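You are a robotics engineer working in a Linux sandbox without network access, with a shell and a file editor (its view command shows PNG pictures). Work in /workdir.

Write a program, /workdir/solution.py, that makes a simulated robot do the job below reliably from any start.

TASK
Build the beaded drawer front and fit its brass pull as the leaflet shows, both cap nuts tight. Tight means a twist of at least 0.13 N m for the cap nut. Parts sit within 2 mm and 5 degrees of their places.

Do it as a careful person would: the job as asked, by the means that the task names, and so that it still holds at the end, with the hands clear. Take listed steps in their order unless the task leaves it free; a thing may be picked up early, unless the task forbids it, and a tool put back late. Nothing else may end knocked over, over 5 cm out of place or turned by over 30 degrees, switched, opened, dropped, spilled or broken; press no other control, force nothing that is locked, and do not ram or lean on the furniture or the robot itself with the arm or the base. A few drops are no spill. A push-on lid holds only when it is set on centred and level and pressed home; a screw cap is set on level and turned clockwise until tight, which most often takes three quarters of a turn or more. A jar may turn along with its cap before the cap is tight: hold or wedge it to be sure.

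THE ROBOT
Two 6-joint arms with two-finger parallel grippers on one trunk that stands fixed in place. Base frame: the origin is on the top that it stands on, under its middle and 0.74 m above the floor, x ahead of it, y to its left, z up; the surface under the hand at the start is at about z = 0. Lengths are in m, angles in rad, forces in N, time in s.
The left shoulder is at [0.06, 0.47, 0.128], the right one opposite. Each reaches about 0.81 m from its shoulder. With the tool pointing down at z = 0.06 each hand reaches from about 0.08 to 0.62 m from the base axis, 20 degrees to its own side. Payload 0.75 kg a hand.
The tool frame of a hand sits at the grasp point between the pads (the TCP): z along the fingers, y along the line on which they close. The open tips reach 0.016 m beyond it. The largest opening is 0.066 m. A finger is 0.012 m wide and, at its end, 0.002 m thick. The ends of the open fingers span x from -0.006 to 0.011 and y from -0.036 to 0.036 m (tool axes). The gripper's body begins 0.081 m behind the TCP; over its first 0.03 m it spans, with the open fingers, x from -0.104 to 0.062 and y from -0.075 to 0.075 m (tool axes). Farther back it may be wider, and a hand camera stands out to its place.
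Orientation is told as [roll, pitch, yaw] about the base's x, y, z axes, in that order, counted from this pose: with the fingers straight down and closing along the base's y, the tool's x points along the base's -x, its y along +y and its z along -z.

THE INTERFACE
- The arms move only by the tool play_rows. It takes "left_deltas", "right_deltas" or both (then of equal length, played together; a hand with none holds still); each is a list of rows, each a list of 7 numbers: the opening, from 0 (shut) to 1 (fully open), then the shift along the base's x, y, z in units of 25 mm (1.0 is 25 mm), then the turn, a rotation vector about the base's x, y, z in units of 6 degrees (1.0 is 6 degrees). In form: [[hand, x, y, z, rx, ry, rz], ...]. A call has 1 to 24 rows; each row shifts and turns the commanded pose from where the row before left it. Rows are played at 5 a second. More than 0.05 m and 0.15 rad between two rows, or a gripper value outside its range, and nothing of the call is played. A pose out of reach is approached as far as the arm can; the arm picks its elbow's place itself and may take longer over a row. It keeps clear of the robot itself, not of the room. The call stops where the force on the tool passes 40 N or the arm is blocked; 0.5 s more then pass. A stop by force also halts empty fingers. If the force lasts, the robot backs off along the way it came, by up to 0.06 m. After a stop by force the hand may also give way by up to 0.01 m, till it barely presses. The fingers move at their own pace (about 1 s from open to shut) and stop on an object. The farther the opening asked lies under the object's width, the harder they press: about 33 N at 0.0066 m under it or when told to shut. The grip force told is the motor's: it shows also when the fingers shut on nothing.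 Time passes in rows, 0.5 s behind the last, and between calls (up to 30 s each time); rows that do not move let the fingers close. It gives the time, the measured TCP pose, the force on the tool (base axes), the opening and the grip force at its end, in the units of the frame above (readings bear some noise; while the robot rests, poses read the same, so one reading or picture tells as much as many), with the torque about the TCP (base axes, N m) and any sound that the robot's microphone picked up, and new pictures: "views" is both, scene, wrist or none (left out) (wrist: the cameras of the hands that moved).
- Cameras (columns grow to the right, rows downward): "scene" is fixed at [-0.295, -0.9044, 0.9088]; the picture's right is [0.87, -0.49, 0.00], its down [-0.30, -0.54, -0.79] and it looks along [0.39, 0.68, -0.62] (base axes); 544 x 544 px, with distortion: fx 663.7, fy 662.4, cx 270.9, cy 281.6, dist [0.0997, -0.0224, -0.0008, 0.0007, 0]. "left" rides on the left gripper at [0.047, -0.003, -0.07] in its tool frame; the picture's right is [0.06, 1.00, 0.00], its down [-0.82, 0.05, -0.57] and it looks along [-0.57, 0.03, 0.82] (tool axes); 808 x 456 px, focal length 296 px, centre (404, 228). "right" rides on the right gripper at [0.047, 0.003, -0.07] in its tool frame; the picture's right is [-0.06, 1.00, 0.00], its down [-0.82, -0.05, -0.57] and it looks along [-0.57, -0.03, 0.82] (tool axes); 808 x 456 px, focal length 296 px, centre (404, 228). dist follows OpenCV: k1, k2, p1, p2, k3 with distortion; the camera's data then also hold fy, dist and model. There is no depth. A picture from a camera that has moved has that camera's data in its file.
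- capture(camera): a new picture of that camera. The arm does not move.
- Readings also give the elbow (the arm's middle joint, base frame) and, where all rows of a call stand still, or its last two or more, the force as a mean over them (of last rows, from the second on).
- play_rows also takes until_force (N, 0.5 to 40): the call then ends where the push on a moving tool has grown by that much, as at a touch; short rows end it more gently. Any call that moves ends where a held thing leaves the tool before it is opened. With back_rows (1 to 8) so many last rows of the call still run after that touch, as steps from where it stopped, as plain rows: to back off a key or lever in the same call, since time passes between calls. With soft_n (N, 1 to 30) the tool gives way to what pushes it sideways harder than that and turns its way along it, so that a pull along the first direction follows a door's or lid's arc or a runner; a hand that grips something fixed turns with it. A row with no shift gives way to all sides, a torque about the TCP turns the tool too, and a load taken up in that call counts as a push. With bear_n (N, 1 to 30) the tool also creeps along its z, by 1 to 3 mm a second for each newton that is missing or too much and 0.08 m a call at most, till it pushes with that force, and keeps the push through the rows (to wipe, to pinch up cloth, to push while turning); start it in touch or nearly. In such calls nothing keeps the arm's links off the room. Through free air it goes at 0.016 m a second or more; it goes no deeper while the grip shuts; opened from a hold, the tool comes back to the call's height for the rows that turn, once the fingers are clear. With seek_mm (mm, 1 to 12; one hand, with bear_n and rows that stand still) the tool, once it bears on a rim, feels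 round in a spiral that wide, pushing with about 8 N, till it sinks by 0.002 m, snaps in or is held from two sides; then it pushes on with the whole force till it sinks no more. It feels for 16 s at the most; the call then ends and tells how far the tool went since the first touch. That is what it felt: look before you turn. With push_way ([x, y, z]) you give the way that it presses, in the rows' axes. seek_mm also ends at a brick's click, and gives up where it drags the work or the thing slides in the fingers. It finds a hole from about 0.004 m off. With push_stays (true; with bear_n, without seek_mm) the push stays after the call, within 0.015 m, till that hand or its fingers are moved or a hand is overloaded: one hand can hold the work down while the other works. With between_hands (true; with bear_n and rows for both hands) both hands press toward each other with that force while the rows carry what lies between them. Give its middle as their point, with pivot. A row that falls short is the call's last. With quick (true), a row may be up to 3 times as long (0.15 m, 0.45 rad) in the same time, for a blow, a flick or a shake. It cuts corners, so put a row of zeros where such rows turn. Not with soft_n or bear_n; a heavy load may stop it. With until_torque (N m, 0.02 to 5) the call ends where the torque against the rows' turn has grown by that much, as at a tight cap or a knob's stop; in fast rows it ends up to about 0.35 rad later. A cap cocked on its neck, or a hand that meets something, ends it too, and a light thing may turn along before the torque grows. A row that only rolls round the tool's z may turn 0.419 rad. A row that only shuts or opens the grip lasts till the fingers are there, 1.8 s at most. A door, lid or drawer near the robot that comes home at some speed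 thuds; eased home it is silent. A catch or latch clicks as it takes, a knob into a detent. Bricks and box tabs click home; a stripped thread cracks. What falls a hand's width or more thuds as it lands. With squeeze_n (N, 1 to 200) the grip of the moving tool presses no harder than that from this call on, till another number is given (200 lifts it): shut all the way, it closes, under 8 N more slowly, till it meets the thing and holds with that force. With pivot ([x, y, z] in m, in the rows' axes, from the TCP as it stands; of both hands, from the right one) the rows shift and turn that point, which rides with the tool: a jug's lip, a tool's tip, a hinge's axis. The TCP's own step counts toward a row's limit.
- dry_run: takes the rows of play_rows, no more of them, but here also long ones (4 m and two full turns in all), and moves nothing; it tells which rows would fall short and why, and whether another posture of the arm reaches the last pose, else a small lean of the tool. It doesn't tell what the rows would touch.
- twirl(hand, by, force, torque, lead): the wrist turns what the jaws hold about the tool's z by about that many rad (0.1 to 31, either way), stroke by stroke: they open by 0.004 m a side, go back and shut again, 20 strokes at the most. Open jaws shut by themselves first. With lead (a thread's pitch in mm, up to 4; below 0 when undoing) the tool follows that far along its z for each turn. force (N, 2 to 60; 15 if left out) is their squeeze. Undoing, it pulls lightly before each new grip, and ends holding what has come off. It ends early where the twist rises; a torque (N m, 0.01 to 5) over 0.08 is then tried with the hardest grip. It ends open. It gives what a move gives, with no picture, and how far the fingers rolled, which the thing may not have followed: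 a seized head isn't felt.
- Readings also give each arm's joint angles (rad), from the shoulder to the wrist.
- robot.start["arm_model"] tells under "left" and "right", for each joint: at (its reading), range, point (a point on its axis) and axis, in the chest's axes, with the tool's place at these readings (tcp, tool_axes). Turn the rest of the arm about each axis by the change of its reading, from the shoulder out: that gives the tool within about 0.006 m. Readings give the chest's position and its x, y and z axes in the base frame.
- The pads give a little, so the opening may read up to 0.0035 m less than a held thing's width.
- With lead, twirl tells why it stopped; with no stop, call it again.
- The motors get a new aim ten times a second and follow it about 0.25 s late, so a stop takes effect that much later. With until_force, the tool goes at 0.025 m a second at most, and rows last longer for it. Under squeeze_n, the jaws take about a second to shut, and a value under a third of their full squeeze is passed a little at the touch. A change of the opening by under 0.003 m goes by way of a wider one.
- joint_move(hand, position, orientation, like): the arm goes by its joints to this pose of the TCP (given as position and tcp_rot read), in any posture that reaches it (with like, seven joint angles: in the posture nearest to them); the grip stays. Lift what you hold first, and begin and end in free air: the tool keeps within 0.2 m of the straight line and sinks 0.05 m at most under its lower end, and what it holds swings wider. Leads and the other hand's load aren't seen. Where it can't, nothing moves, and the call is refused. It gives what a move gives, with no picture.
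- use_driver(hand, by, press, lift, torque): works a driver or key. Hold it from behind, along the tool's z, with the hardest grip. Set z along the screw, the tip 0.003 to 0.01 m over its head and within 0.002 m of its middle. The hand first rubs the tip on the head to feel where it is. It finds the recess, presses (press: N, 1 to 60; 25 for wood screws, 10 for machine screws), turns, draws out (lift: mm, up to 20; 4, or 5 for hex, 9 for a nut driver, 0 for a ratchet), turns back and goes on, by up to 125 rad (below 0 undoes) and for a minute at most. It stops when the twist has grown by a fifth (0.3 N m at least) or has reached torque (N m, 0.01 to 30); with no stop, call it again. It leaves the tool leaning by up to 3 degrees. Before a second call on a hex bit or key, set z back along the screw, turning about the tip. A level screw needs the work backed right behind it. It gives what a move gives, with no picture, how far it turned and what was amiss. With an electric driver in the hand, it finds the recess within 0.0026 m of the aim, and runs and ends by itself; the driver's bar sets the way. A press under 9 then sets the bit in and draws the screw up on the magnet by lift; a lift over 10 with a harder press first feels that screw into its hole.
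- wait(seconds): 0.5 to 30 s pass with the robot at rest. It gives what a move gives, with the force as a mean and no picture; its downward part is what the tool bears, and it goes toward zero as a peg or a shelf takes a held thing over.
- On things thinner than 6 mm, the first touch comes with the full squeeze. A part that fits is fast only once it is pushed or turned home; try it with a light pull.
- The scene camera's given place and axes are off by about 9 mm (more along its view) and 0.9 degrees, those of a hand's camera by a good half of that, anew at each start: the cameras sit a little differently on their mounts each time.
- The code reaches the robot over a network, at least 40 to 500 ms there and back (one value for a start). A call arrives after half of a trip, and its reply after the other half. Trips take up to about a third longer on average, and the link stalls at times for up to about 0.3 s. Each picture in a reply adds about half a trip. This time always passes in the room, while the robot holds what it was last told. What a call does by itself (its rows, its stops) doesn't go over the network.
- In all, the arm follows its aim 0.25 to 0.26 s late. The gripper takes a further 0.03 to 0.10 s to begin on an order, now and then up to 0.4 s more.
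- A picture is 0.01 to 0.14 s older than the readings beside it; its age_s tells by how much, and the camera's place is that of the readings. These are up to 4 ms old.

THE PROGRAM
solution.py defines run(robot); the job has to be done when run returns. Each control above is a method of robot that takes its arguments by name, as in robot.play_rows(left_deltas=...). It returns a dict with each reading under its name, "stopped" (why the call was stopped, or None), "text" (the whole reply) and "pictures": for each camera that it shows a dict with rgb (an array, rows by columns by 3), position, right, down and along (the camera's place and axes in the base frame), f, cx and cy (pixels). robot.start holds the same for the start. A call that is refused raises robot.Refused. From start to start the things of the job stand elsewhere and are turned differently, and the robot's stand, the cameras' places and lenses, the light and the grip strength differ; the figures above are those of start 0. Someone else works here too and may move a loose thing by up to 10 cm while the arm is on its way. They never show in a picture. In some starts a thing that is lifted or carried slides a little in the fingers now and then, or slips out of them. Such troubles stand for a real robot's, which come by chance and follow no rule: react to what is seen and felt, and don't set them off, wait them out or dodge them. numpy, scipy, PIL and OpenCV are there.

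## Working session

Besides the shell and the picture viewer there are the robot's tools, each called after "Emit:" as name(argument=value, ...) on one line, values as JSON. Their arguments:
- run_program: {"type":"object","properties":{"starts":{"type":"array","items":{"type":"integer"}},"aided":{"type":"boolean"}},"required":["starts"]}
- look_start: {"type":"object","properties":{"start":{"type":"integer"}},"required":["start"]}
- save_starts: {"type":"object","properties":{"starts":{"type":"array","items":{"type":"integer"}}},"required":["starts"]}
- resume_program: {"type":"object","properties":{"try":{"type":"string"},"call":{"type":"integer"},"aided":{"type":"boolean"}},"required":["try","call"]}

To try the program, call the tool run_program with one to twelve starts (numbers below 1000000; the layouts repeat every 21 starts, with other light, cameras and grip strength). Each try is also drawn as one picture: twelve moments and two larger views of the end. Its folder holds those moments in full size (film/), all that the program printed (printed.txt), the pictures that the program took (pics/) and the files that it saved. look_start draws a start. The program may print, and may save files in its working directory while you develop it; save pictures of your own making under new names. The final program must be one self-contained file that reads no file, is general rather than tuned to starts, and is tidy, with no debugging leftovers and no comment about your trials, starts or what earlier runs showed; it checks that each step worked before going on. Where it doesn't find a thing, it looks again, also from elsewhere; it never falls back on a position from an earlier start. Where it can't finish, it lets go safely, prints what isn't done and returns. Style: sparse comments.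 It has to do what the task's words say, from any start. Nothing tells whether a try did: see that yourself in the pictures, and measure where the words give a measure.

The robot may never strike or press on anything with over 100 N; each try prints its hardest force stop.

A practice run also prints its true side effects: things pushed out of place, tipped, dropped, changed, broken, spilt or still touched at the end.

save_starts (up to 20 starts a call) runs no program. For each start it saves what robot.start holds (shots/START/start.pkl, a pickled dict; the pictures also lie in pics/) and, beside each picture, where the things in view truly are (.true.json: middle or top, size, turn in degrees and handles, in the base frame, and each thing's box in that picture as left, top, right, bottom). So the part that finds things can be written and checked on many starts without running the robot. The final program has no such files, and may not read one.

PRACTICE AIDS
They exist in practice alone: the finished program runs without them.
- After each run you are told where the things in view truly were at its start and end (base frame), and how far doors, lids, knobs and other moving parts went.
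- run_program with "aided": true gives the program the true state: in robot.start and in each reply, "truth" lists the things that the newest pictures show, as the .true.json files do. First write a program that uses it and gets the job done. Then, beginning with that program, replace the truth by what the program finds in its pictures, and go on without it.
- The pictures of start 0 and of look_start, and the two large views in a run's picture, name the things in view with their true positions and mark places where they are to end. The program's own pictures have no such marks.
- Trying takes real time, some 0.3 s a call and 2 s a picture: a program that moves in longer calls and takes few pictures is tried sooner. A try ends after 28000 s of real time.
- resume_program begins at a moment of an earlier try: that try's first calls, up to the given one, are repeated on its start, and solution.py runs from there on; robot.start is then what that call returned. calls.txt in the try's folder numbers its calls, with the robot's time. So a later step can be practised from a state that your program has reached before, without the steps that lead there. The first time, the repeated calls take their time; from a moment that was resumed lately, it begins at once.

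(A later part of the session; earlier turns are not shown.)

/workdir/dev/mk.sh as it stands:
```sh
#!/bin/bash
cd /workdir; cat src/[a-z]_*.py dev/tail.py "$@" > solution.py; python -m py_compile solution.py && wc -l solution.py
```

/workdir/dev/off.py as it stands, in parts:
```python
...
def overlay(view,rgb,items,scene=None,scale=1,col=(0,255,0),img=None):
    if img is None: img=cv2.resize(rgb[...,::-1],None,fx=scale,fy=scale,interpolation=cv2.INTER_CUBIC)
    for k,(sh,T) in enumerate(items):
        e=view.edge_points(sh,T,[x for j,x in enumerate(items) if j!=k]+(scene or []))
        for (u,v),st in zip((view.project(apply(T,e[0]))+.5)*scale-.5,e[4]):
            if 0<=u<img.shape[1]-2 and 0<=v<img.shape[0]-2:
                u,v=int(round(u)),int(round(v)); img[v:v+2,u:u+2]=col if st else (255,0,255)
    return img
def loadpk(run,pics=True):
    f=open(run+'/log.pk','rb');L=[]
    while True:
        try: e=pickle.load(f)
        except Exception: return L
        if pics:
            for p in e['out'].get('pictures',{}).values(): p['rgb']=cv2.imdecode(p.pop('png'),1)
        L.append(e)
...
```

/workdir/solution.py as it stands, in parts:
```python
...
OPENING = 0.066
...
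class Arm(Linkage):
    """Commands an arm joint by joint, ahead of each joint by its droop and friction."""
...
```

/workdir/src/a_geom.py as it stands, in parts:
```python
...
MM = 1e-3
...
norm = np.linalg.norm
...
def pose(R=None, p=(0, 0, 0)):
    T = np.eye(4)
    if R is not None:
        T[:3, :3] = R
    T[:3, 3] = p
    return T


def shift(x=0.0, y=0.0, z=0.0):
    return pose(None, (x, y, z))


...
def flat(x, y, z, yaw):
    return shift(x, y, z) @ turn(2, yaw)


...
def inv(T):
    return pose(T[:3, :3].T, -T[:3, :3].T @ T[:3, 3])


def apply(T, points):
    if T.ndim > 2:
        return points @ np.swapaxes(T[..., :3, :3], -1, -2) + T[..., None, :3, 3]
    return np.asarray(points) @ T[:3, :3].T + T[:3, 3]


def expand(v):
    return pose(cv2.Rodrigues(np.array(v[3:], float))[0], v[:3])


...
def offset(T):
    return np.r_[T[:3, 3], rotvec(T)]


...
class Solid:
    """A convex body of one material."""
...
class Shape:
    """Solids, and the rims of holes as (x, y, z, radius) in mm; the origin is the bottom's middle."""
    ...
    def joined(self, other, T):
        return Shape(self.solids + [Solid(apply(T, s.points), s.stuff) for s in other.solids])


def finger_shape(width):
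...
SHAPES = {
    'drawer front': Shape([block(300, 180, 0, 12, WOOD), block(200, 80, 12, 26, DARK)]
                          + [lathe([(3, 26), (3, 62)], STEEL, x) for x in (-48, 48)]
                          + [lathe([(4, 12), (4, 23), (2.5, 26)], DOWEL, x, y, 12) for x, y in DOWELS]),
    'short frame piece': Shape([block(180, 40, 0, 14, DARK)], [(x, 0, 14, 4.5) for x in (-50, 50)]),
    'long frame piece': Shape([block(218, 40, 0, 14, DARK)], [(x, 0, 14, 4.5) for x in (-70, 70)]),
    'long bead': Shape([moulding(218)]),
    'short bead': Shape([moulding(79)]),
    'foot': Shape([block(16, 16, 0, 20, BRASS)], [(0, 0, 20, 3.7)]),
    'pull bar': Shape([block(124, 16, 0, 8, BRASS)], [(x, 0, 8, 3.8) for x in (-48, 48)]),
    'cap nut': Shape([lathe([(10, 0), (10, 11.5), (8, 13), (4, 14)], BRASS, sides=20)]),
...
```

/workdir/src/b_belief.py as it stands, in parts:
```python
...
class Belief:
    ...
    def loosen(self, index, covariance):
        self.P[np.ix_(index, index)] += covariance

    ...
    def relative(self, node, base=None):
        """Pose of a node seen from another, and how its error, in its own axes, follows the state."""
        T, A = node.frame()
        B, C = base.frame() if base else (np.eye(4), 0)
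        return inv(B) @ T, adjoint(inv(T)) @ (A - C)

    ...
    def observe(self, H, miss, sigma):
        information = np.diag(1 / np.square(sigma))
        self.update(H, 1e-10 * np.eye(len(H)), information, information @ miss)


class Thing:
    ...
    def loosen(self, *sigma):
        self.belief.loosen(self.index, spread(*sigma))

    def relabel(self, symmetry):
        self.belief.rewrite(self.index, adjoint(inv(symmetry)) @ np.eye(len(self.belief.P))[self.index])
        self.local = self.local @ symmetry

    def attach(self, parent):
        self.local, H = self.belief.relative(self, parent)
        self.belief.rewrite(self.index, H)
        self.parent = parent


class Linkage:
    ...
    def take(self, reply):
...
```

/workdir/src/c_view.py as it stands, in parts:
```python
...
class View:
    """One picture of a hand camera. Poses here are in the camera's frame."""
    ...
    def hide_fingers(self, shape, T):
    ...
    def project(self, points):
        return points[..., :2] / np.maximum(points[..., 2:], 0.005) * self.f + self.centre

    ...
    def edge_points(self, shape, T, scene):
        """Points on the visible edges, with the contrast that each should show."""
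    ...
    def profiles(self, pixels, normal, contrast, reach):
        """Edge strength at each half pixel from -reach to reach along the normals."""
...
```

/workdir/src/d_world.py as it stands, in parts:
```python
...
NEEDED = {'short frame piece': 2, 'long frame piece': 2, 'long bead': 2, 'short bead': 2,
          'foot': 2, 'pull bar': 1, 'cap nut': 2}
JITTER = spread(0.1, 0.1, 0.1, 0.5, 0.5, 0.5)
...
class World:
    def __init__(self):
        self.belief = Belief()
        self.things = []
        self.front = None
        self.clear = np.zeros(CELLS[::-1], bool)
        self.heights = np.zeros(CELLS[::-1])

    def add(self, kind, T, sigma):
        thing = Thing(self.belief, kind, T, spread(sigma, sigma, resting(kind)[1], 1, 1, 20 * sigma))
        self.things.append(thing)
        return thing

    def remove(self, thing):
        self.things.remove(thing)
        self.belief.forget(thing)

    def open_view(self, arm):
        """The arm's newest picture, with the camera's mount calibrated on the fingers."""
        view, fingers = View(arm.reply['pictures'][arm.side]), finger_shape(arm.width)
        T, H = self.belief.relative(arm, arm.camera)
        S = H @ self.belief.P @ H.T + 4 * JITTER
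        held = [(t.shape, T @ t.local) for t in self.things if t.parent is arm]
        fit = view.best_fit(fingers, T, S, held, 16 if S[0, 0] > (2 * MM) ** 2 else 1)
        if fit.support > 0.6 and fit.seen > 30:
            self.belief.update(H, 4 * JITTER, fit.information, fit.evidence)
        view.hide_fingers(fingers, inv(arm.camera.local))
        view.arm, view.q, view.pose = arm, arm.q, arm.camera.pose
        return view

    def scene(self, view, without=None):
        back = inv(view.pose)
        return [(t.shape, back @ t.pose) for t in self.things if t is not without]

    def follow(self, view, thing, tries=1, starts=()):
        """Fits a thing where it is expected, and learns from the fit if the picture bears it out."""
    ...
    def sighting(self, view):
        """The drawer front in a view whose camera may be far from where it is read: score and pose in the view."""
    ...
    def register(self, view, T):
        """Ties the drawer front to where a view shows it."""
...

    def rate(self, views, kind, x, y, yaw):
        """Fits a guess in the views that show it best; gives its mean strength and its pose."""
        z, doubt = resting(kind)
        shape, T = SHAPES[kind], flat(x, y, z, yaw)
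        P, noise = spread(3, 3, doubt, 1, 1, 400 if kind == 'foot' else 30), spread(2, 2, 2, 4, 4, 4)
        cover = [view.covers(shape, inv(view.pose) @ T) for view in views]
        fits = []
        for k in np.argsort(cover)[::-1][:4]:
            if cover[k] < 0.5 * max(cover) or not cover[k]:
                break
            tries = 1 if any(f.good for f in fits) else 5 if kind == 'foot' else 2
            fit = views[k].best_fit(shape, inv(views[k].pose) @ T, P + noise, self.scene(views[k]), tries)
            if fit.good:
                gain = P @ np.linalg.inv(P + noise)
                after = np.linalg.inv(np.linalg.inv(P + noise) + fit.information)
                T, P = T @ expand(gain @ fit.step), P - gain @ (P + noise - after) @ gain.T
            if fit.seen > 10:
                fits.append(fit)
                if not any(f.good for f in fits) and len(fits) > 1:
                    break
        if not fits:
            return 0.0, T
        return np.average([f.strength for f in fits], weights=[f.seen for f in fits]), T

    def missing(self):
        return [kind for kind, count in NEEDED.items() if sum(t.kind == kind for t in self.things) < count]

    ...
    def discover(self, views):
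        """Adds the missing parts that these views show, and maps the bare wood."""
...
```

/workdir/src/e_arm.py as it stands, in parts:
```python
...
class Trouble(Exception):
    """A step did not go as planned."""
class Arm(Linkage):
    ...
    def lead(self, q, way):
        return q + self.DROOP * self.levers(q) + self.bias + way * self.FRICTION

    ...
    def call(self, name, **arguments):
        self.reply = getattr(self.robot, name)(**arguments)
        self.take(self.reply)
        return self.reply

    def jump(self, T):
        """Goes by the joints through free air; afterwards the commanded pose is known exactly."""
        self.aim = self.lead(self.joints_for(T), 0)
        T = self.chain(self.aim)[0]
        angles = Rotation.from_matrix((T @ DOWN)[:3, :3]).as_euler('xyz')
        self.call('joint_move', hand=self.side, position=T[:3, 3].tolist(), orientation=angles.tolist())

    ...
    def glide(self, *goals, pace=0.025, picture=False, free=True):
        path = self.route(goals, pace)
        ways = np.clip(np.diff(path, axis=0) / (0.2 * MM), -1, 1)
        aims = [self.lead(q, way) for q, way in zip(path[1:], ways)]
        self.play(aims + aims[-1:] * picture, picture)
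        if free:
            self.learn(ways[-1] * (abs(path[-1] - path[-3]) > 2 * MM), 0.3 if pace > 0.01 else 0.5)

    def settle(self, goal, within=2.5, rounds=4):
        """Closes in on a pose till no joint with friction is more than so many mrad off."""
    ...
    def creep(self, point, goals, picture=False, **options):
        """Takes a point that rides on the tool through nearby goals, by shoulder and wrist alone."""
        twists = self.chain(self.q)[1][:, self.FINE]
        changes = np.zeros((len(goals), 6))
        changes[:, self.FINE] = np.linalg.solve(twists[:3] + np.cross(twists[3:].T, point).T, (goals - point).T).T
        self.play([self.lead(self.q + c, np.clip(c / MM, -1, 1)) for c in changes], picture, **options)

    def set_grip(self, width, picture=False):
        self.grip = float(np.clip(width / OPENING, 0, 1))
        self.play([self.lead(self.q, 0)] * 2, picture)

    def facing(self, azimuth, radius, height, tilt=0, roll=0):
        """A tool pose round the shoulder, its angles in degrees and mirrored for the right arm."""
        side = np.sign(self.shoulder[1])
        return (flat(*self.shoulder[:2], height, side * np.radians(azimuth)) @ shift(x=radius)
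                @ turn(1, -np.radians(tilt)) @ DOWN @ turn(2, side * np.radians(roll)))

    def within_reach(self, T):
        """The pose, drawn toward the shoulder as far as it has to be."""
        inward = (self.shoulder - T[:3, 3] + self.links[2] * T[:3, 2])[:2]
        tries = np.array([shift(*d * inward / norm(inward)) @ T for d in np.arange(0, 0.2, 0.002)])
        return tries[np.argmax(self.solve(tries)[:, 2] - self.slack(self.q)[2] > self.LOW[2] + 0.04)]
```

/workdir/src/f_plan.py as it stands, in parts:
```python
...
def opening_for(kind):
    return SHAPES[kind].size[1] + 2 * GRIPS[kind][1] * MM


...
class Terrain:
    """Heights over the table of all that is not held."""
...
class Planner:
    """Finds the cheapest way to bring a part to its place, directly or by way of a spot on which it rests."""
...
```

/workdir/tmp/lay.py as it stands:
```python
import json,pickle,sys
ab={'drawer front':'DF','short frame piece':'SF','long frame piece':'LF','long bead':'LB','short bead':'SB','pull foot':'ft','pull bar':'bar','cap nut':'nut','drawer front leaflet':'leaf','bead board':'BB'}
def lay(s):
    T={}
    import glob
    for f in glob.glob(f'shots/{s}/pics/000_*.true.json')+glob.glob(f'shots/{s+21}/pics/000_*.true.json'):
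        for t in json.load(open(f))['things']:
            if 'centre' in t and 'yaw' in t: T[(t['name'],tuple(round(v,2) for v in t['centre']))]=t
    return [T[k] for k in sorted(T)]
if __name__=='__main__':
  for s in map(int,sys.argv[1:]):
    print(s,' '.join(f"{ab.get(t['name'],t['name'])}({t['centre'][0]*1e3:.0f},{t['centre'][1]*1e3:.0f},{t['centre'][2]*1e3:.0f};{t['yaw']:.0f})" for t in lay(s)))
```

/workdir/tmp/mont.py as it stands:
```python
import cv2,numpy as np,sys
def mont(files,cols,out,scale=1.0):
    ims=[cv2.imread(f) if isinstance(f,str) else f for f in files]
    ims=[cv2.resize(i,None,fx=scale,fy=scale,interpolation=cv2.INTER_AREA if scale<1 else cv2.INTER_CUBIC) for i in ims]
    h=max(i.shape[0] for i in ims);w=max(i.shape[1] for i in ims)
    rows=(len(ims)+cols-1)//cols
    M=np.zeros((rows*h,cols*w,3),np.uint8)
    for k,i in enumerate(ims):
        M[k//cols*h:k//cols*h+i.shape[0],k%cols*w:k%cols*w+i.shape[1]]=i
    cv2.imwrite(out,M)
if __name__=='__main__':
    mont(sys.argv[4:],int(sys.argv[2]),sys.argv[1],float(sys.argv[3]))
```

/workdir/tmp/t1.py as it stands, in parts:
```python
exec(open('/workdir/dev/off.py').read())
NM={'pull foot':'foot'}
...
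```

```bash
cd /workdir && cat > src/g_job.py <<'E'


# ---------------------------------------------------------------- the job

# the leaflet's steps: part, its places on the drawer front (x, y in mm), its height there,
# its turn in degrees, and the height at which it first meets its dowels, groove or stud
STEPS = [('short frame piece', [(-130, 0), (130, 0)], 12, 90, 26),
         ('long frame piece', [(0, -70), (0, 70)], 12, 0, 26),
         ('long bead', [(0, -45), (0, 45)], 12, 0, 26),
         ('short bead', [(-105, 0), (105, 0)], 12, 90, 26),
         ('foot', [(-48, 0), (48, 0)], 26, 0, 62),
         ('pull bar', [(0, 0)], 46, 0, 62),
         ('cap nut', [(-48, 0), (48, 0)], 54, 0, 62)]
SURVEY = [(-15, 0.2, 0.27), (-72, 0.2, 0.27), (-78, 0.34, 0.28), (-72, 0.47, 0.27, 12), (-55, 0.5, 0.22, 10, 75),
          (-55, 0.5, 0.22, 10, -75), (-48, 0.47, 0.27, 12), (-45, 0.34, 0.28), (-20, 0.47, 0.27, 12), (-10, 0.34, 0.28)]
PARKED = (0, 0.22, 0.26)


def spiral(radius, count=12):
    angles = np.arange(count) * 2 * np.pi / 5.3
    return radius * np.sqrt(np.linspace(0.25, 1, count))[:, None] * np.c_[np.cos(angles), np.sin(angles), 0 * angles]


class Job:
    def __init__(self, robot):
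        self.world = World()
        self.arms = [Arm(self.world.belief, side, robot) for side in ('left', 'right')]
        self.active = None
        for arm in self.arms:
            arm.reply = robot.start
            self.world.open_view(arm)

    def load(self, arm):
        return next((thing for thing in self.world.things if thing.parent is arm), None)

    def use(self, arm):
        if self.active not in (None, arm):
            self.travel(self.active, self.active.facing(*PARKED), picture=False)
        self.active = arm

    def raised(self, arm, tool):
        """The tool pose at carrying height."""
        load = self.load(arm)
        lowest = (tool @ FINGERTIPS)[2, 3]
        if load:
            lowest = min(lowest, apply(tool @ load.local, load.shape.corners)[:, 2].min())
        return arm.within_reach(shift(z=max(0, CARRY - lowest)) @ tool)

    def travel(self, arm, goal, picture=True):
        start = self.raised(arm, arm.pose)
        if start[2, 3] > arm.pose[2, 3] + 0.01:
            arm.glide(start, pace=0.02)
        load = self.load(arm)
        arm.glide(*Terrain(self.world, load).way(arm, goal, load), picture=picture)

    def survey(self):
        world, views = self.world, []
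        for arm in self.arms:
            arm.jump(arm.facing(*PARKED))
        for arm in self.arms:
            arm.grip, own = 0, []
            for outlook in SURVEY:
                arm.glide(arm.facing(*outlook), picture=True)
                own.append(world.open_view(arm))
            arm.glide(arm.facing(*PARKED))
            world.calibrate(own)
            views += own
        world.discover(views)

    # ------------------------------------------------------------ taking and letting go

    def pick(self, arm, part, grasp):
        world = self.world
        self.use(arm)
        arm.grip = 1
        self.travel(arm, self.raised(arm, part.pose @ grasp))
        part.loosen(2, 2, 1, 3, 3, 20)
        for height in (GRIPS[part.kind][0] * MM + 0.012, 0):
            view = world.open_view(arm)
            world.follow(view, world.front)
            if not world.follow(view, part, 3).good and height:
                raise Trouble('the %s is not where it was' % part.kind)
            arm.grip = opening_for(part.kind) / OPENING
            arm.glide(arm.within_reach(shift(z=height) @ part.pose @ grasp), pace=0.012 if height else 0.006,
                      picture=bool(height))
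        arm.settle(part.pose @ grasp)
        arm.set_grip(0)
        if not -4 * MM < arm.width - part.shape.size[1] < 1.5 * MM:
            arm.set_grip(opening_for(part.kind))
            raise Trouble('the grip missed the %s' % part.kind)
        part.loosen(1, 3, 0.7, 30, 15, 40)
        part.attach(arm)
        T, H = world.belief.relative(part, arm)
        world.belief.observe(H[1::2], offset(inv(T) @ inv(grasp))[1::2], np.array([0.3, 20, 10]) * MM)
        arm.glide(arm.within_reach(shift(z=0.022) @ arm.pose), pace=0.008)

    def release(self, arm, part, parent, gap):
        arm.set_grip(part.shape.size[1] + 2 * gap)
        part.attach(parent)
        part.loosen(1, 1, 2, 30, 20, 20)
        arm.glide(arm.within_reach(shift(z=0.024) @ arm.pose), pace=0.008)
        arm.grip = 1
        arm.glide(self.raised(arm, arm.pose), pace=0.015, picture=True)
        view = self.world.open_view(arm)
        self.world.follow(view, self.world.front)
        return self.world.follow(view, part, 3)

    # ------------------------------------------------------------ setting down

    def look_down(self, arm, part, slide):
        """Measures the held part and the drawer front in one picture."""
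        world = self.world
        part.loosen(slide, 0.05, slide, 3, 15 * slide, 2)
        view = world.open_view(arm)
        held, front = world.follow(view, part, 3), world.follow(view, world.front, 3)
        if not held.good:
            held = world.follow(view, part, 6)
        return held.good, front.good

    def lay_down(self, arm, part, spot):
        def tool(height):
            return shift(z=height) @ spot @ inv(part.local)
        self.travel(arm, self.raised(arm, tool(0)))
        self.look_down(arm, part, 2)
        arm.glide(arm.within_reach(tool(0.02)), pace=0.015, picture=True)
        self.look_down(arm, part, 0.5)
        arm.glide(tool(0.004), pace=0.005)
        arm.settle(tool(0.004), 4)
        here = part.pose[:3, 3]
        arm.creep(here, np.linspace(here, np.r_[here[:2], spot[2, 3] - 0.004], 5))
        self.release(arm, part, None, 0.006)

    def insert(self, arm, part, place, rim):
        world = self.world

        def goal(height):
            return world.front.pose @ shift(z=height - place[2, 3]) @ place

        def tool(height):
            return goal(height) @ inv(part.local)

        def height():
            return (inv(world.front.pose) @ part.pose)[2, 3]

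        self.travel(arm, self.raised(arm, tool(rim + 0.02)))
        if not all(self.look_down(arm, part, 3)):
            raise Trouble('lost sight')
        seat = place[2, 3] + (0.004 if 'bead' in part.kind else 0)
        for attempt in range(3):
            for above in (0.012, 0.004):
                arm.glide(arm.within_reach(tool(rim + above)), pace=0.008, picture=True)
                self.look_down(arm, part, 0.5)
            arm.settle(tool(rim + 0.003), 2)
            note('  hover', offset(inv(goal(rim + 0.003)) @ part.pose) * 1e3, 'sd', np.sqrt(np.diag((lambda H: H @ world.belief.P @ H.T)(world.belief.relative(part, world.front)[1]))) * 1e3)
            arm.creep(part.pose[:3, 3], np.array([goal(rim + z * MM)[:3, 3] for z in (3, 2, 0.5, -1, -3, -5)]))
            note('  first', offset(inv(goal(rim)) @ part.pose) * 1e3)
            if part.kind == 'cap nut':
                return self.screw(arm, part)
            last, radii = rim, [1.0, 1.8, 2.6]
            while radii and height() > seat + 1.2 * MM:
                now = height()
                if now < last - 2 * MM:
                    arm.glide(tool(max(seat - 0.004, now - 0.022)), pace=0.005, free=False)
                else:
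                    arm.creep(part.pose[:3, 3], goal(now - 0.005)[:3, 3] + spiral(radii.pop(0) * MM))
                last = now
                note('  push ', offset(inv(goal(seat)) @ part.pose) * 1e3, len(radii))
            if radii or height() < seat + 1.2 * MM:
                break
        else:
            raise Trouble('the %s does not go in' % part.kind)
        fit = self.release(arm, part, world.front, 0.0025 if rim < 0.03 else 0.005)
        note('  placed', fit.good, offset(inv(place) @ part.local) * 1e3)

    def screw(self, arm, part):
        for _ in range(4):
            reply = arm.call('twirl', hand=arm.side, by=20, force=15, torque=0.2, lead=1.0)
            note('  twirl', arm.pose[2, 3] * 1e3, reply['stopped'], reply['text'][-400:])
            if reply['stopped']:
                break
        arm.aim = arm.lead(arm.q, 0)
        fit = self.release(arm, part, self.world.front, 0.005)
        note('  placed', fit.good, offset(part.local) * 1e3)

    # ------------------------------------------------------------ the steps

    def choose(self, kind, places):
        """The part and the place to go on with, and how to take the part."""
        parts = [thing for thing in self.world.things if thing.kind == kind]
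        if not parts:
            raise Trouble('no %s found' % kind)
        plans = {(i, j): Planner(self.world, self.arms, part, self.world.front.pose @ place).pick()
                 for i, part in enumerate(parts) for j, place in enumerate(places)}

        def total(pair):
            own = min(plans[pair][0], 100)
            return own + 0.9 * min(plans.get((1 - pair[0], 1 - pair[1]), (0,))[0], 100)
        i, j = min(plans, key=total)
        return parts[i], j, plans[i, j]

    def fit_one(self, kind, places, rim):
        world = self.world
        while True:
            part, j, (cost, arm, symmetry, grasp) = self.choose(kind, places)
            note(arm.robot.n, 'pick', kind, arm.side, 'cost %.1f' % cost, part.pose[:3, 3] * 1e3, 'tilt %.0f' % np.degrees(np.arcsin(grasp[0, 2])), 'x %.0f' % ((grasp @ FINGERTIPS)[0, 3] * 1e3))
            if np.isinf(cost):
                raise Trouble('the %s is out of reach' % kind)
            part.relabel(symmetry)
            self.pick(arm, part, grasp)
            goal, final = Planner(world, self.arms, part, world.front.pose @ places[j]).put(arm)
            note(arm.robot.n, '  put', final, goal[:3, 3] * 1e3, 'w %.1f' % (arm.width * 1e3))
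            if final:
                break
            self.lay_down(arm, part, goal)
        place = inv(world.front.pose) @ goal
        self.insert(arm, part, place, rim)
        miss = offset(inv(place) @ part.local)
        world.merge(part, place @ flat(*np.clip(miss[:2], -0.6 * MM, 0.6 * MM), 0, miss[5] * (kind == 'foot')))
        places.pop(j)

    def work(self):
        while self.steps:
            kind, places, rim = self.steps[0]
            while places:
                checkpoint(self)
                self.fit_one(kind, places, rim)
            self.steps.pop(0)

    def begin(self):
        self.steps = [(kind, [flat(x * MM, y * MM, z * MM, np.radians(yaw)) for x, y in places], rim * MM)
                      for kind, places, z, yaw, rim in STEPS]
        self.survey()
E
python - <<'E'
s=open('/workdir/src/d_world.py').read()
s=s.replace('''        view.arm, view.q, view.pose = arm, arm.q, arm.camera.pose
''','''        view.arm, view.reply, view.pose = arm, arm.reply, arm.camera.pose
''')
s=s.replace('''    def open_view(self, arm):''','''    def merge(self, part, local):
        self.front.shape = self.front.shape.joined(part.shape, local)
        self.needed[part.kind] -= 1
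        self.remove(part)

    def open_view(self, arm):''')
s=s.replace('''        self.front = None
''','''        self.front, self.needed = None, dict(NEEDED)
''')
s=s.replace("for kind, count in NEEDED.items()","for kind, count in self.needed.items()")
s=s.replace('''    def rate(''','''    def calibrate(self, views):
        """Ties one arm's views to the drawer front, beginning with the one that shows it best."""
        arm, sightings = views[0].arm, [self.sighting(view) for view in views]
        order = sorted(range(len(views)), key=lambda k: -sightings[k][0])
        found = sightings[order[0]][0] > 0
        for k in order * found:
            view, T = views[k], sightings[k][1]
            arm.take(view.reply)
            view.pose = arm.camera.pose
            if k == order[0]:
                found = self.register(view, T)
            else:
                self.follow(view, self.front, 3)
        for view in views:
            arm.take(view.reply)
            view.pose = arm.camera.pose
        arm.take(arm.reply)
        return found

    def rate(''')
open('/workdir/src/d_world.py','w').write(s)
s=open('/workdir/src/a_geom.py').read()
s=s.replace('''        return Shape(self.solids + [Solid(apply(T, s.points), s.stuff) for s in other.solids])''','''        return Shape(self.solids + [Solid(apply(T, s.points), s.stuff) for s in other.solids])''')
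open('/workdir/src/a_geom.py','w').write(s)
E
cat > dev/tail.py <<'E'


import pickle as _pk, time as _tm, os as _os, copy as _copy, traceback as _tb
class Rec:
    def __init__(s,r,n=0):
        s._r=r; s.start=r.start; s.Refused=r.Refused; s._f=open('log.pk','wb'); s.n=n; s._put('start',{},r.start); s.n=n
    def _put(s,name,kw,out):
        o=dict(out); o['pictures']={h:{**{k:v for k,v in p.items() if k!='rgb'},'png':cv2.imencode('.png',p['rgb'],[cv2.IMWRITE_PNG_COMPRESSION,1])[1]} for h,p in out.get('pictures',{}).items()}
        _pk.dump(dict(name=name,kw=kw,out=o,n=s.n),s._f); s._f.flush(); s.t=out['t']
    def __getattr__(s,name):
        def f(**kw):
            out=getattr(s._r,name)(**kw); s.n+=1; s._put(name,kw,out); out['n']=s.n
            if out.get('stopped'): note(s.n,'   STOP',name,out['stopped'])
            return out
        return f
_lf=None
def note(*a):
    global _lf
    _lf=_lf or open('notes.txt','w')
    with np.printoptions(precision=1,suppress=True,linewidth=200): print(*a,file=_lf,flush=True)
_KL=('Job','World','Belief','Thing','Arm','Shape','Solid','Place')
class _P(_pk.Pickler):
    def persistent_id(s,o):
        if isinstance(o,Rec): return 'robot'
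        if isinstance(o,type) and o.__name__ in _KL: return o.__name__
        if isinstance(o,dict) and 'pictures' in o: return 'reply'
def _load(f,robot):
    class U(_pk.Unpickler):
        def persistent_load(s,k): return robot if k=='robot' else robot.start if k=='reply' else globals()[k]
    return U(open(f,'rb')).load()
def checkpoint(job):
    r=job.arms[0].robot
    _os.makedirs('ck',exist_ok=True)
    with open('ck/%d_%.2f.pk'%(r.n,r.t),'wb') as f: _P(f).dump(job)
    note(r.n,'t %.0f cpu %.0f'%(r.t,_tm.process_time()),'-----')
_fl=None
_follow=World.follow
def _follow2(self,view,thing,*a,**k):
    global _fl
    T,H=self.belief.relative(thing,view.arm.camera); S=H@self.belief.P@H.T+JITTER; scene=self.scene(view,thing)
    fit=_follow(self,view,thing,*a,**k)
    _fl=_fl or open('fits.pk','wb')
    raw=lambda sh:([(s.points.astype(np.float32),s.stuff) for s in sh.solids],sh.rims)
    nm=lambda sh:next((k for k,v in SHAPES.items() if v is sh),None) or raw(sh)
    if fit.seen: _pk.dump(dict(n=view.reply.get('n',0),side=view.arm.side,kind=thing.kind,held=thing.parent is view.arm,shape=nm(thing.shape),T=T,S=S,scene=[(nm(s),U) for s,U in scene],step=fit.step,seen=fit.seen,support=fit.support,strength=fit.strength,good=fit.good,width=view.arm.width,mount=view.arm.camera.local,pose=view.pose),_fl); _fl.flush()
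    return fit
World.follow=_follow2
def _job(robot):
    import glob
    if robot.start['t']>0:
        S=_os.getcwd().split('start')[-1].split('_')[0]
        c=[(abs(float(f.split('_')[-1][:-3])-robot.start['t']),-_os.path.getmtime(f),f) for f in glob.glob('/workdir/runs/*_start%s/ck/*.pk'%S)]
        f=min(c,key=lambda x:(round(x[0],1),x[1]))[2]
        rec=Rec(robot,int(f.split('/')[-1].split('_')[0])); note('resume',f,robot.start['t'])
        return _load(f,rec)
    job=Job(Rec(robot)); job.begin()
    for t in job.world.things: note(t.kind,t.pose[:3,3]*1e3,'%.2f'%getattr(t,'strength',0))
    return job
E
cat > dev/r1.py <<'E'
def run(robot):
    job=_job(robot)
    try: job.work()
    except Exception as e:
        note(_tb.format_exc()); print('FAIL',repr(e)[:100])
E
cat >> dev/off.py <<'E'
def loadfits(run):
    f=open(run+'/fits.pk','rb');F=[]
    while True:
        try: F.append(pickle.load(f))
        except Exception: return F
def mkshape(x):
    return SHAPES[x] if isinstance(x,str) else Shape([Solid(p,s) for p,s in x[0]],x[1]/MM)
def getrun(k):
    return sorted(glob.glob('/workdir/runs/*%s'%k if '_' in k else '/workdir/runs/*_start%s'%k))[-1]
def viewof(L,f):
    e=next(e for e in L if e['n']==f['n'] and f['side'] in e['out']['pictures']); p=dict(e['out']['pictures'][f['side']])
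    if 'rgb' not in p: p['rgb']=cv2.imdecode(p['png'],1)
    v=View(p); v.hide_fingers(finger_shape(f['width']),inv(f['mount'])); v.rgb=p['rgb']; v.pose=f['pose']; return v
E
cat > dev/show.py <<'E'
exec(open('/workdir/dev/off.py').read())
run=getrun(sys.argv[1]); L=loadpk(run,False); F=loadfits(run)
opt=dict(a.split('=') for a in sys.argv[2:] if '=' in a); want=[]
for a in sys.argv[2:]:
    if '=' not in a: want+=list(range(int(a.split('-')[0]),int(a.split('-')[-1])+1))
ims=[]; sc=float(opt.get('s',.6)); x0,x1,y0,y1=map(int,opt.get('c','0,808,0,456').split(','))
for n in sorted({f['n'] for f in F}&set(want)):
    fs=[f for f in F if f['n']==n]; v=viewof(L,fs[0]); z=max(1,sc); img=cv2.resize(v.rgb[...,::-1],None,fx=z,fy=z,interpolation=cv2.INTER_CUBIC); txt=str(n)
    for f in fs:
        if 'raw' not in opt: overlay(v,v.rgb,[(mkshape(f['shape']),f['T']@expand(f['step']))],[(mkshape(s),U) for s,U in f['scene']],z,(0,255,0) if f['good'] else (0,0,255),img)
        txt+=' %s %.0f/%.2f'%(''.join(w[0] for w in f['kind'].split()),f['seen'],f['support'])
    img=img[int(y0*z):int(y1*z),int(x0*z):int(x1*z)].copy()
    cv2.putText(img,txt,(5,img.shape[0]-8),0,.8,(255,255,0),2); ims.append(img)
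mont(ims,int(opt.get('n',3)),'/workdir/tmp/a.png',min(1,sc))
E
dev/mk.sh dev/r1.py
cat > tmp/t4.py <<'E'
exec(open('/workdir/dev/off.py').read())
NM={'pull foot':'foot'}
class R: pass
for run in (sorted(glob.glob('runs/007*')) if len(sys.argv)<2 else ['runs/007_start'+a for a in sys.argv[1:]]):
    L=loadpk(run); W=World(); r=R(); r.start=L[0]['out']; arms={h:Arm(W.belief,h,r) for h in('left','right')}
    E=[e for e in L[1:] if e['out'].get('pictures')]
    t=time.time();V=[]
    for h,a in arms.items():
        a.reply=r.start; W.open_view(a); own=[]
        for e in E:
            if h in e['out']['pictures']:
                a.take(e['out']);a.reply=e['out']; v=W.open_view(a);own.append(v);v.rgb=e['out']['pictures'][h]['rgb']
        assert W.calibrate(own); V+=own
    t1=time.time();W.discover(V); t2=time.time()
    tr=[x for x in lay(int(run.split('start')[1])) if NM.get(x['name'],x['name']) in SHAPES]
    o=[];used=set()
    for th in W.things:
        c=apply(th.pose,(0,0,th.shape.size[2]/2))
        m=min(range(len(tr)),key=lambda j:norm(tr[j]['centre']-c)); d=(c-tr[m]['centre'])*1e3
        if norm(d)<20 and NM.get(tr[m]['name'],tr[m]['name'])==th.kind: used.add(m);o.append('%.0f'%norm(d))
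        else: o.append(f'?{th.kind[:9]}{(c*1e3).round()}')
    print(run[-2:],'%.0f+%.0fs'%(t1-t,t2-t1),*o,'min %.2f'%min(getattr(t,'strength',1) for t in W.things),'MISS',[(tr[j]['name'],np.round(tr[j]['centre'][:2],2).tolist()) for j in range(len(tr)) if j not in used][:4])
if len(sys.argv)==2:
    for kind,places,z,yaw,rim in STEPS:
        for (x,y),part in zip(places,[t for t in W.things if t.kind==kind]):
            t=time.time();pl=flat(x*MM,y*MM,z*MM,np.radians(yaw))
            c,a,s,g=Planner(W,list(arms.values()),part,W.front.pose@pl).pick()
            print(kind,a.side,'%.1f'%c,'%.0f'%np.degrees(np.arcsin(g[0,2])),'%.1fs'%(time.time()-t)); W.merge(part,pl)
E
OMP_NUM_THREADS=1 python tmp/t4.py 4; OMP_NUM_THREADS=1 python tmp/t4.py
```

```text
1384 solution.pyTraceback (most recent call last):
  File "/workdir/tmp/t4.py", line 13, in <module>
    assert W.calibrate(own); V+=own
           ~~~~~~~~~~~^^^^^
  File "/workdir/src/d_world.py", line 171, in calibrate
    for k in order * found:
             ~~~~~~^~~~~~~
TypeError: can't multiply sequence by non-int of type 'numpy.bool'
Traceback (most recent call last):
  File "/workdir/tmp/t4.py", line 13, in <module>
    assert W.calibrate(own); V+=own
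           ~~~~~~~~~~~^^^^^
  File "/workdir/src/d_world.py", line 171, in calibrate
    for k in order * found:
             ~~~~~~^~~~~~~
TypeError: can't multiply sequence by non-int of type 'numpy.bool'
```

```bash
cd /workdir && sed -i 's/for k in order \* found:/for k in order if found else ():/' src/d_world.py && dev/mk.sh dev/r1.py; export OMP_NUM_THREADS=1; python tmp/t4.py 4 & python tmp/t4.py; wait
```

```text
1384 solution.py
t4 5+24s 8 9 8 6 10 9 8 5 9 6 7 ?short bea[ 445. -241.   17.] 8 ?long bead[ 747. -393.   14.] min 0.62 MISS [('long bead', [0.44, -0.3]), ('short bead', [0.37, -0.37])]
short frame piece left 10.9 -10 0.9s
short frame piece left 4.7 -10 0.0s
long frame piece left 6.0 -10 1.1s
long frame piece left 5.3 0 0.0s
long bead right 3.9 0 0.0s
long bead left inf 0 0.9s
short bead right 3.6 0 0.0s
short bead right 7.7 0 0.7s
foot right 0.2 0 0.0s
foot right 0.7 10 0.0s
pull bar right 0.2 10 0.0s
cap nut right 0.2 0 0.0s
cap nut right 4.4 -10 0.2s
t1 5+19s 3 3 19 17 16 17 4 2 ?foot[ 239. -452.   15.] 6 7 ?long bead[ 452. -351.   16.] min 0.62 MISS [('cap nut', [0.24, -0.45]), ('long bead', [0.45, -0.37]), ('pull foot', [0.45, -0.19]), ('short bead', [0.38, -0.31])]
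12 7+20s 2 3 6 4 6 7 6 4 2 5 4 2 4 ?long bead[ 742. -261.   18.] min 0.60 MISS [('long bead', [0.43, -0.2])]
14 8+23s 8 11 8 ?foot[756. 131.  13.] 14 14 7 5 7 8 4 8 7 min 0.64 MISS [('long bead', [0.42, -0.2]), ('pull foot', [0.15, -0.18])]
15 6+25s 6 5 5 6 6 4 5 4 4 6 6 6 5 7 min 0.66 MISS []
17 7+16s 2 5 4 3 5 3 5 2 2 3 2 2 5 3 min 0.61 MISS []
18 7+20s 7 7 6 9 12 10 7 7 10 10 10 11 17 11 min 0.63 MISS []
19 5+17s 5 4 4 4 4 4 5 5 4 5 5 ?long bead[ 746. -445.   17.] 19 min 0.63 MISS [('long bead', [0.47, -0.36]), ('short bead', [0.39, -0.3])]
20 5+15s 3 4 3 5 4 4 6 2 4 4 6 min 0.67 MISS [('long bead', [0.43, -0.36]), ('long bead', [0.47, -0.36]), ('pull foot', [0.18, -0.37])]
t4 5+21s 8 9 8 6 10 9 8 5 9 6 7 ?short bea[ 445. -241.   17.] 8 ?long bead[ 747. -393.   14.] min 0.62 MISS [('long bead', [0.44, -0.3]), ('short bead', [0.37, -0.37])]
t8 5+12s 4 6 8 5 5 7 7 8 5 6 6 7 6 6 min 0.64 MISS []
```

Emit:
run_program(starts=[17,8])

```text
start 17: the program ran to its end; ended at 243 s after 81 calls; force stops 0; side effects: none; picture: runs/009_start17/film.png
truly, at the start (base frame, m): drawer front middle [0.28, 0.095, 0.031], turned -90.0 degrees; short frame piece middle [0.05, 0.25, 0.007], turned 146.0 degrees; long frame piece middle [0.349, 0.398, 0.013], turned -90.0 degrees; long bead middle [0.418, -0.205, 0.017], turned -90.0 degrees; short bead middle [0.338, -0.145, 0.017], turned -90.0 degrees; pull foot middle [0.079, -0.176, 0.01], turned 120.0 degrees; short frame piece middle [0.279, 0.398, 0.013], turned -90.0 degrees; long frame piece middle [0.419, 0.398, 0.013], turned -90.0 degrees; long bead middle [0.378, -0.205, 0.017], turned -90.0 degrees; short bead middle [0.338, -0.265, 0.017], turned -90.0 degrees; pull foot middle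 [0.519, -0.203, 0.01], turned -110.0 degrees; pull bar middle [0.28, -0.205, 0.017], turned -90.0 degrees; cap nut middle [0.212, -0.233, 0.013], turned -90.0 degrees; cap nut middle [0.212, -0.293, 0.013], turned -90.0 degrees; bead board middle [0.31, -0.205, 0.007], turned -90.0 degrees; drawer front leaflet middle [0.586, 0.05, 0.133], turned -88.0 degrees
truly, at the end (base frame, m): drawer front middle [0.28, 0.095, 0.031], turned -90.0 degrees; short frame piece middle [0.28, 0.225, 0.019], turned 0.0 degrees; long frame piece middle [0.252, 0.401, 0.013], turned -100.0 degrees; long bead middle [0.418, -0.205, 0.017], turned -90.0 degrees; short bead middle [0.338, -0.145, 0.017], turned -90.0 degrees; pull foot middle [0.079, -0.176, 0.01], turned 120.0 degrees; short frame piece middle [0.279, -0.035, 0.019], turned 180.0 degrees; long frame piece middle [0.419, 0.398, 0.013], turned -90.0 degrees; long bead middle [0.378, -0.205, 0.017], turned -90.0 degrees; short bead middle [0.338, -0.265, 0.017], turned -90.0 degrees; pull foot middle [0.519, -0.203, 0.01], turned -110.0 degrees; pull bar middle [0.28, -0.205, 0.017], turned -90.0 degrees; cap nut middle [0.212, -0.233, 0.013], turned -90.0 degrees; cap nut middle [0.212, -0.293, 0.013], turned -90.0 degrees; frame board middle [0.314, 0.398, 0.005], turned -90.0 degrees; blue pyjama top middle [0.274, -0.45, 0.029]
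FAIL Trouble('the grip missed the long frame piece')

start 8: the program ran to its end; ended at 140 s after 39 calls; force stops 0; side effects: stile is still touched; picture: runs/009_start8/film.png
truly, at the start (base frame, m): drawer front middle [0.356, 0.052, 0.031], turned -91.0 degrees; short frame piece middle [0.255, 0.345, 0.013], turned -90.0 degrees; long frame piece middle [0.059, 0.215, 0.007], turned 38.0 degrees; long bead middle [0.459, -0.264, 0.017], turned -90.0 degrees; short bead middle [0.378, -0.204, 0.017], turned -90.0 degrees; pull foot middle [0.195, 0.182, 0.01], turned 149.0 degrees; short frame piece middle [0.363, 0.358, 0.013], turned 89.0 degrees; long frame piece middle [0.465, 0.345, 0.013], turned -90.0 degrees; long bead middle [0.419, -0.264, 0.017], turned -90.0 degrees; short bead middle [0.379, -0.324, 0.017], turned -90.0 degrees; pull foot middle [0.489, -0.112, 0.01], turned 124.0 degrees; pull bar middle [0.321, -0.265, 0.017], turned -90.0 degrees; cap nut middle [0.253, -0.293, 0.013], turned -90.0 degrees; cap nut middle [0.253, -0.353, 0.013], turned -90.0 degrees; bead board middle [0.351, -0.265, 0.007], turned -90.0 degrees; blue pyjama top middle [0.324, -0.5, 0.029]
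truly, at the end (base frame, m): drawer front middle [0.356, 0.052, 0.031], turned -91.0 degrees; short frame piece middle [0.255, 0.345, 0.013], turned -90.0 degrees; long frame piece middle [0.059, 0.215, 0.007], turned 38.0 degrees; long bead middle [0.459, -0.264, 0.017], turned -90.0 degrees; short bead middle [0.378, -0.204, 0.017], turned -90.0 degrees; pull foot middle [0.195, 0.182, 0.01], turned 149.0 degrees; short frame piece middle [0.359, 0.181, 0.096], turned 180.0 degrees; long frame piece middle [0.465, 0.345, 0.013], turned -90.0 degrees; long bead middle [0.419, -0.264, 0.017], turned -90.0 degrees; short bead middle [0.379, -0.324, 0.017], turned -90.0 degrees; pull foot middle [0.489, -0.112, 0.01], turned 124.0 degrees; pull bar middle [0.321, -0.265, 0.017], turned -90.0 degrees; cap nut middle [0.253, -0.293, 0.013], turned -90.0 degrees; cap nut middle [0.253, -0.353, 0.013], turned -90.0 degrees; frame board middle [0.36, 0.345, 0.005], turned -90.0 degrees; blue pyjama top middle [0.324, -0.5, 0.029]
FAIL Trouble('lost sight')
```

```bash
cd /workdir && tail -n +15 runs/009_start17/notes.txt | grep -v '^  File\|^    ' | cut -c1-170; tail -n +15 runs/009_start8/notes.txt| grep -v '^  File\|^    '; python dev/show.py 17 28-45 72-81 s=.6
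```

```text
28 t 97 cpu 22 -----
28 pick short frame piece left cost 5.0 [ 49.1 249.5   1.5] tilt 10 x 0
36   put True [278.2 227.   12. ] w 39.1
  hover [ 0.8  0.3  0.5 -1.4 -3.6  1.5] sd [0.3 0.2 0.4 7.3 2.8 1.9]
  first [-0.   0.1 -4.9  7.5  9.5 -1.9]
  push  [ 0.1  0.3 -0.5  3.2 -1.1 -3.3] 3
  placed True [-0.4 -0.1 -0.3  5.3 -3.3 -3.4]
51 t 169 cpu 23 -----
51 pick short frame piece left cost 5.6 [276.4 401.4   5.1] tilt 0 x 0
58   put True [281.1 -33.3  12. ] w 38.9
  hover [-0.4  0.9 -1.1  4.4  0.2 -0.5] sd [0.3 0.3 0.4 6.8 3.2 2.1]
  first [-0.5  1.  -1.7  4.4  0.1 -2.6]
  push  [-0.3  0.5  8.9 -0.5 -1.3 -2.7] 2
  push  [ 0.1  0.5  0.9  5.3  2.  -1.3] 2
  placed True [ 0.6 -0.1 -0.3 -8.5 -1.4 -2.3]
70 t 214 cpu 24 -----
70 pick long frame piece left cost 4.8 [345.6 401.    6.3] tilt 10 x 0
Traceback (most recent call last):
<run_path>.Trouble: the grip missed the long frame piece

28 t 89 cpu 21 -----
28 pick short frame piece left cost 4.9 [355.  356.3   6.3] tilt 10 x 0
35   put True [353.8 184.8  12. ] w 39.0
Traceback (most recent call last):
<run_path>.Trouble: lost sight
```

View /workdir/tmp/a.png

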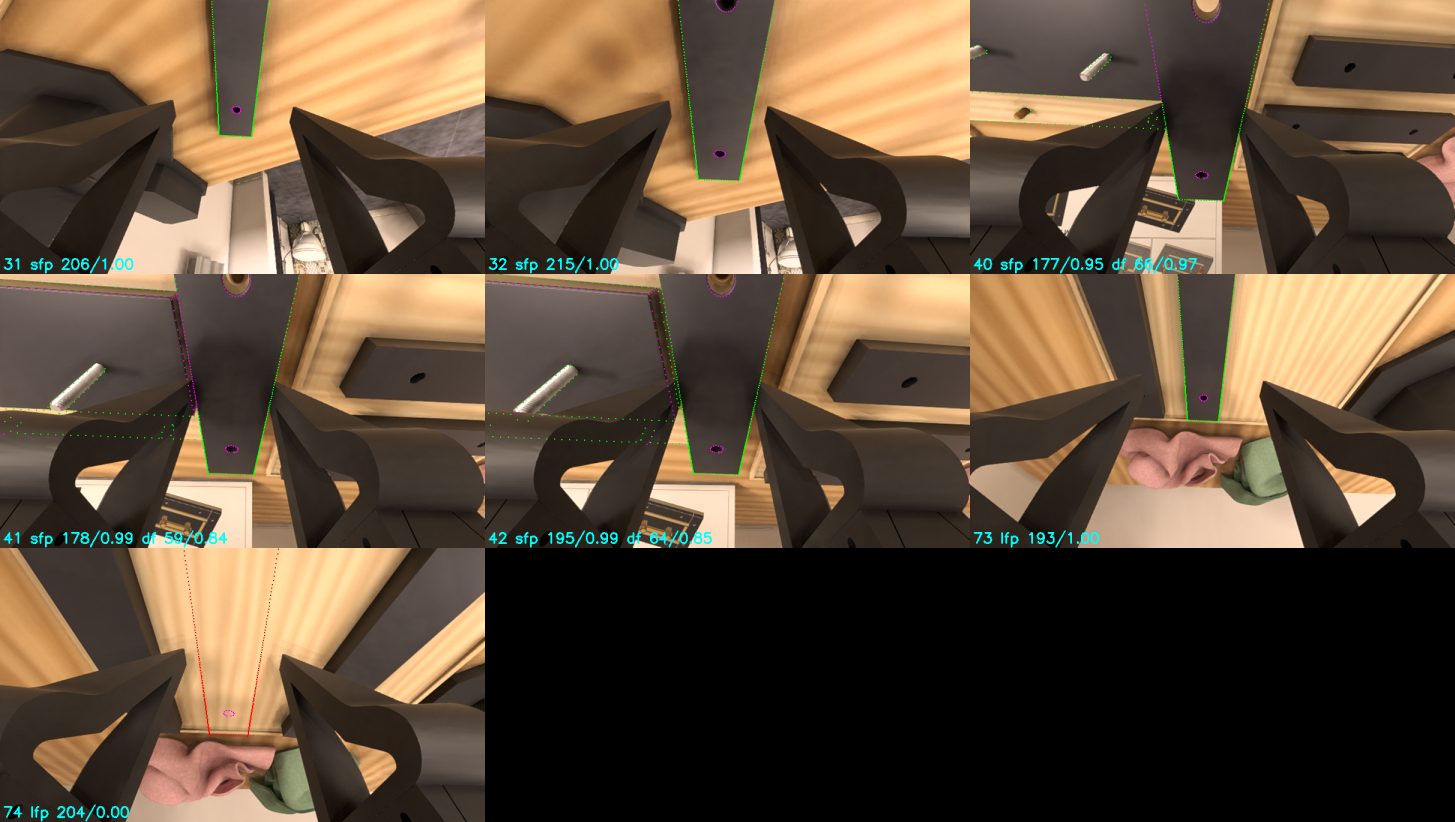

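```bash
cd /workdir && python dev/show.py 8 30-39 s=.6 n=3
```

```text
(no output)
```

View /workdir/tmp/a.png

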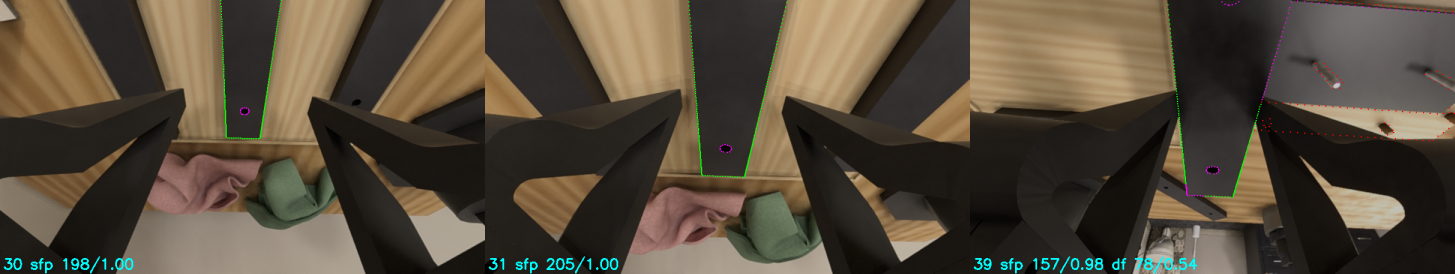

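```bash
cd /workdir && cat >> dev/off.py <<'E'
def overlay(view,rgb,items,scene=None,scale=1,col=(0,255,0),img=None):
    if img is None: img=cv2.resize(rgb[...,::-1],None,fx=scale,fy=scale,interpolation=cv2.INTER_CUBIC)
    for k,(sh,T) in enumerate(items):
        e=view.edge_points(sh,T,[x for j,x in enumerate(items) if j!=k]+(scene or []))
        if not len(e[0]): continue
        px=view.project(apply(T,e[0])); s,h=view.profiles(px,e[1],e[2],2)
        for (u,v),st,ok,hid in zip((px+.5)*scale-.5,e[4],s[:,1:-1].max(1)>.35,h.any(1)):
            if not hid and 0<=u<img.shape[1]-2 and 0<=v<img.shape[0]-2:
                u,v=int(round(u)),int(round(v)); img[v:v+2,u:u+2]=((0,255,0) if st else (255,255,0)) if ok else ((0,0,255) if st else (255,0,255))
    return img
E
python dev/show.py 8 39 s=2.5 c=300,808,0,300
```

```text
(no output)
```

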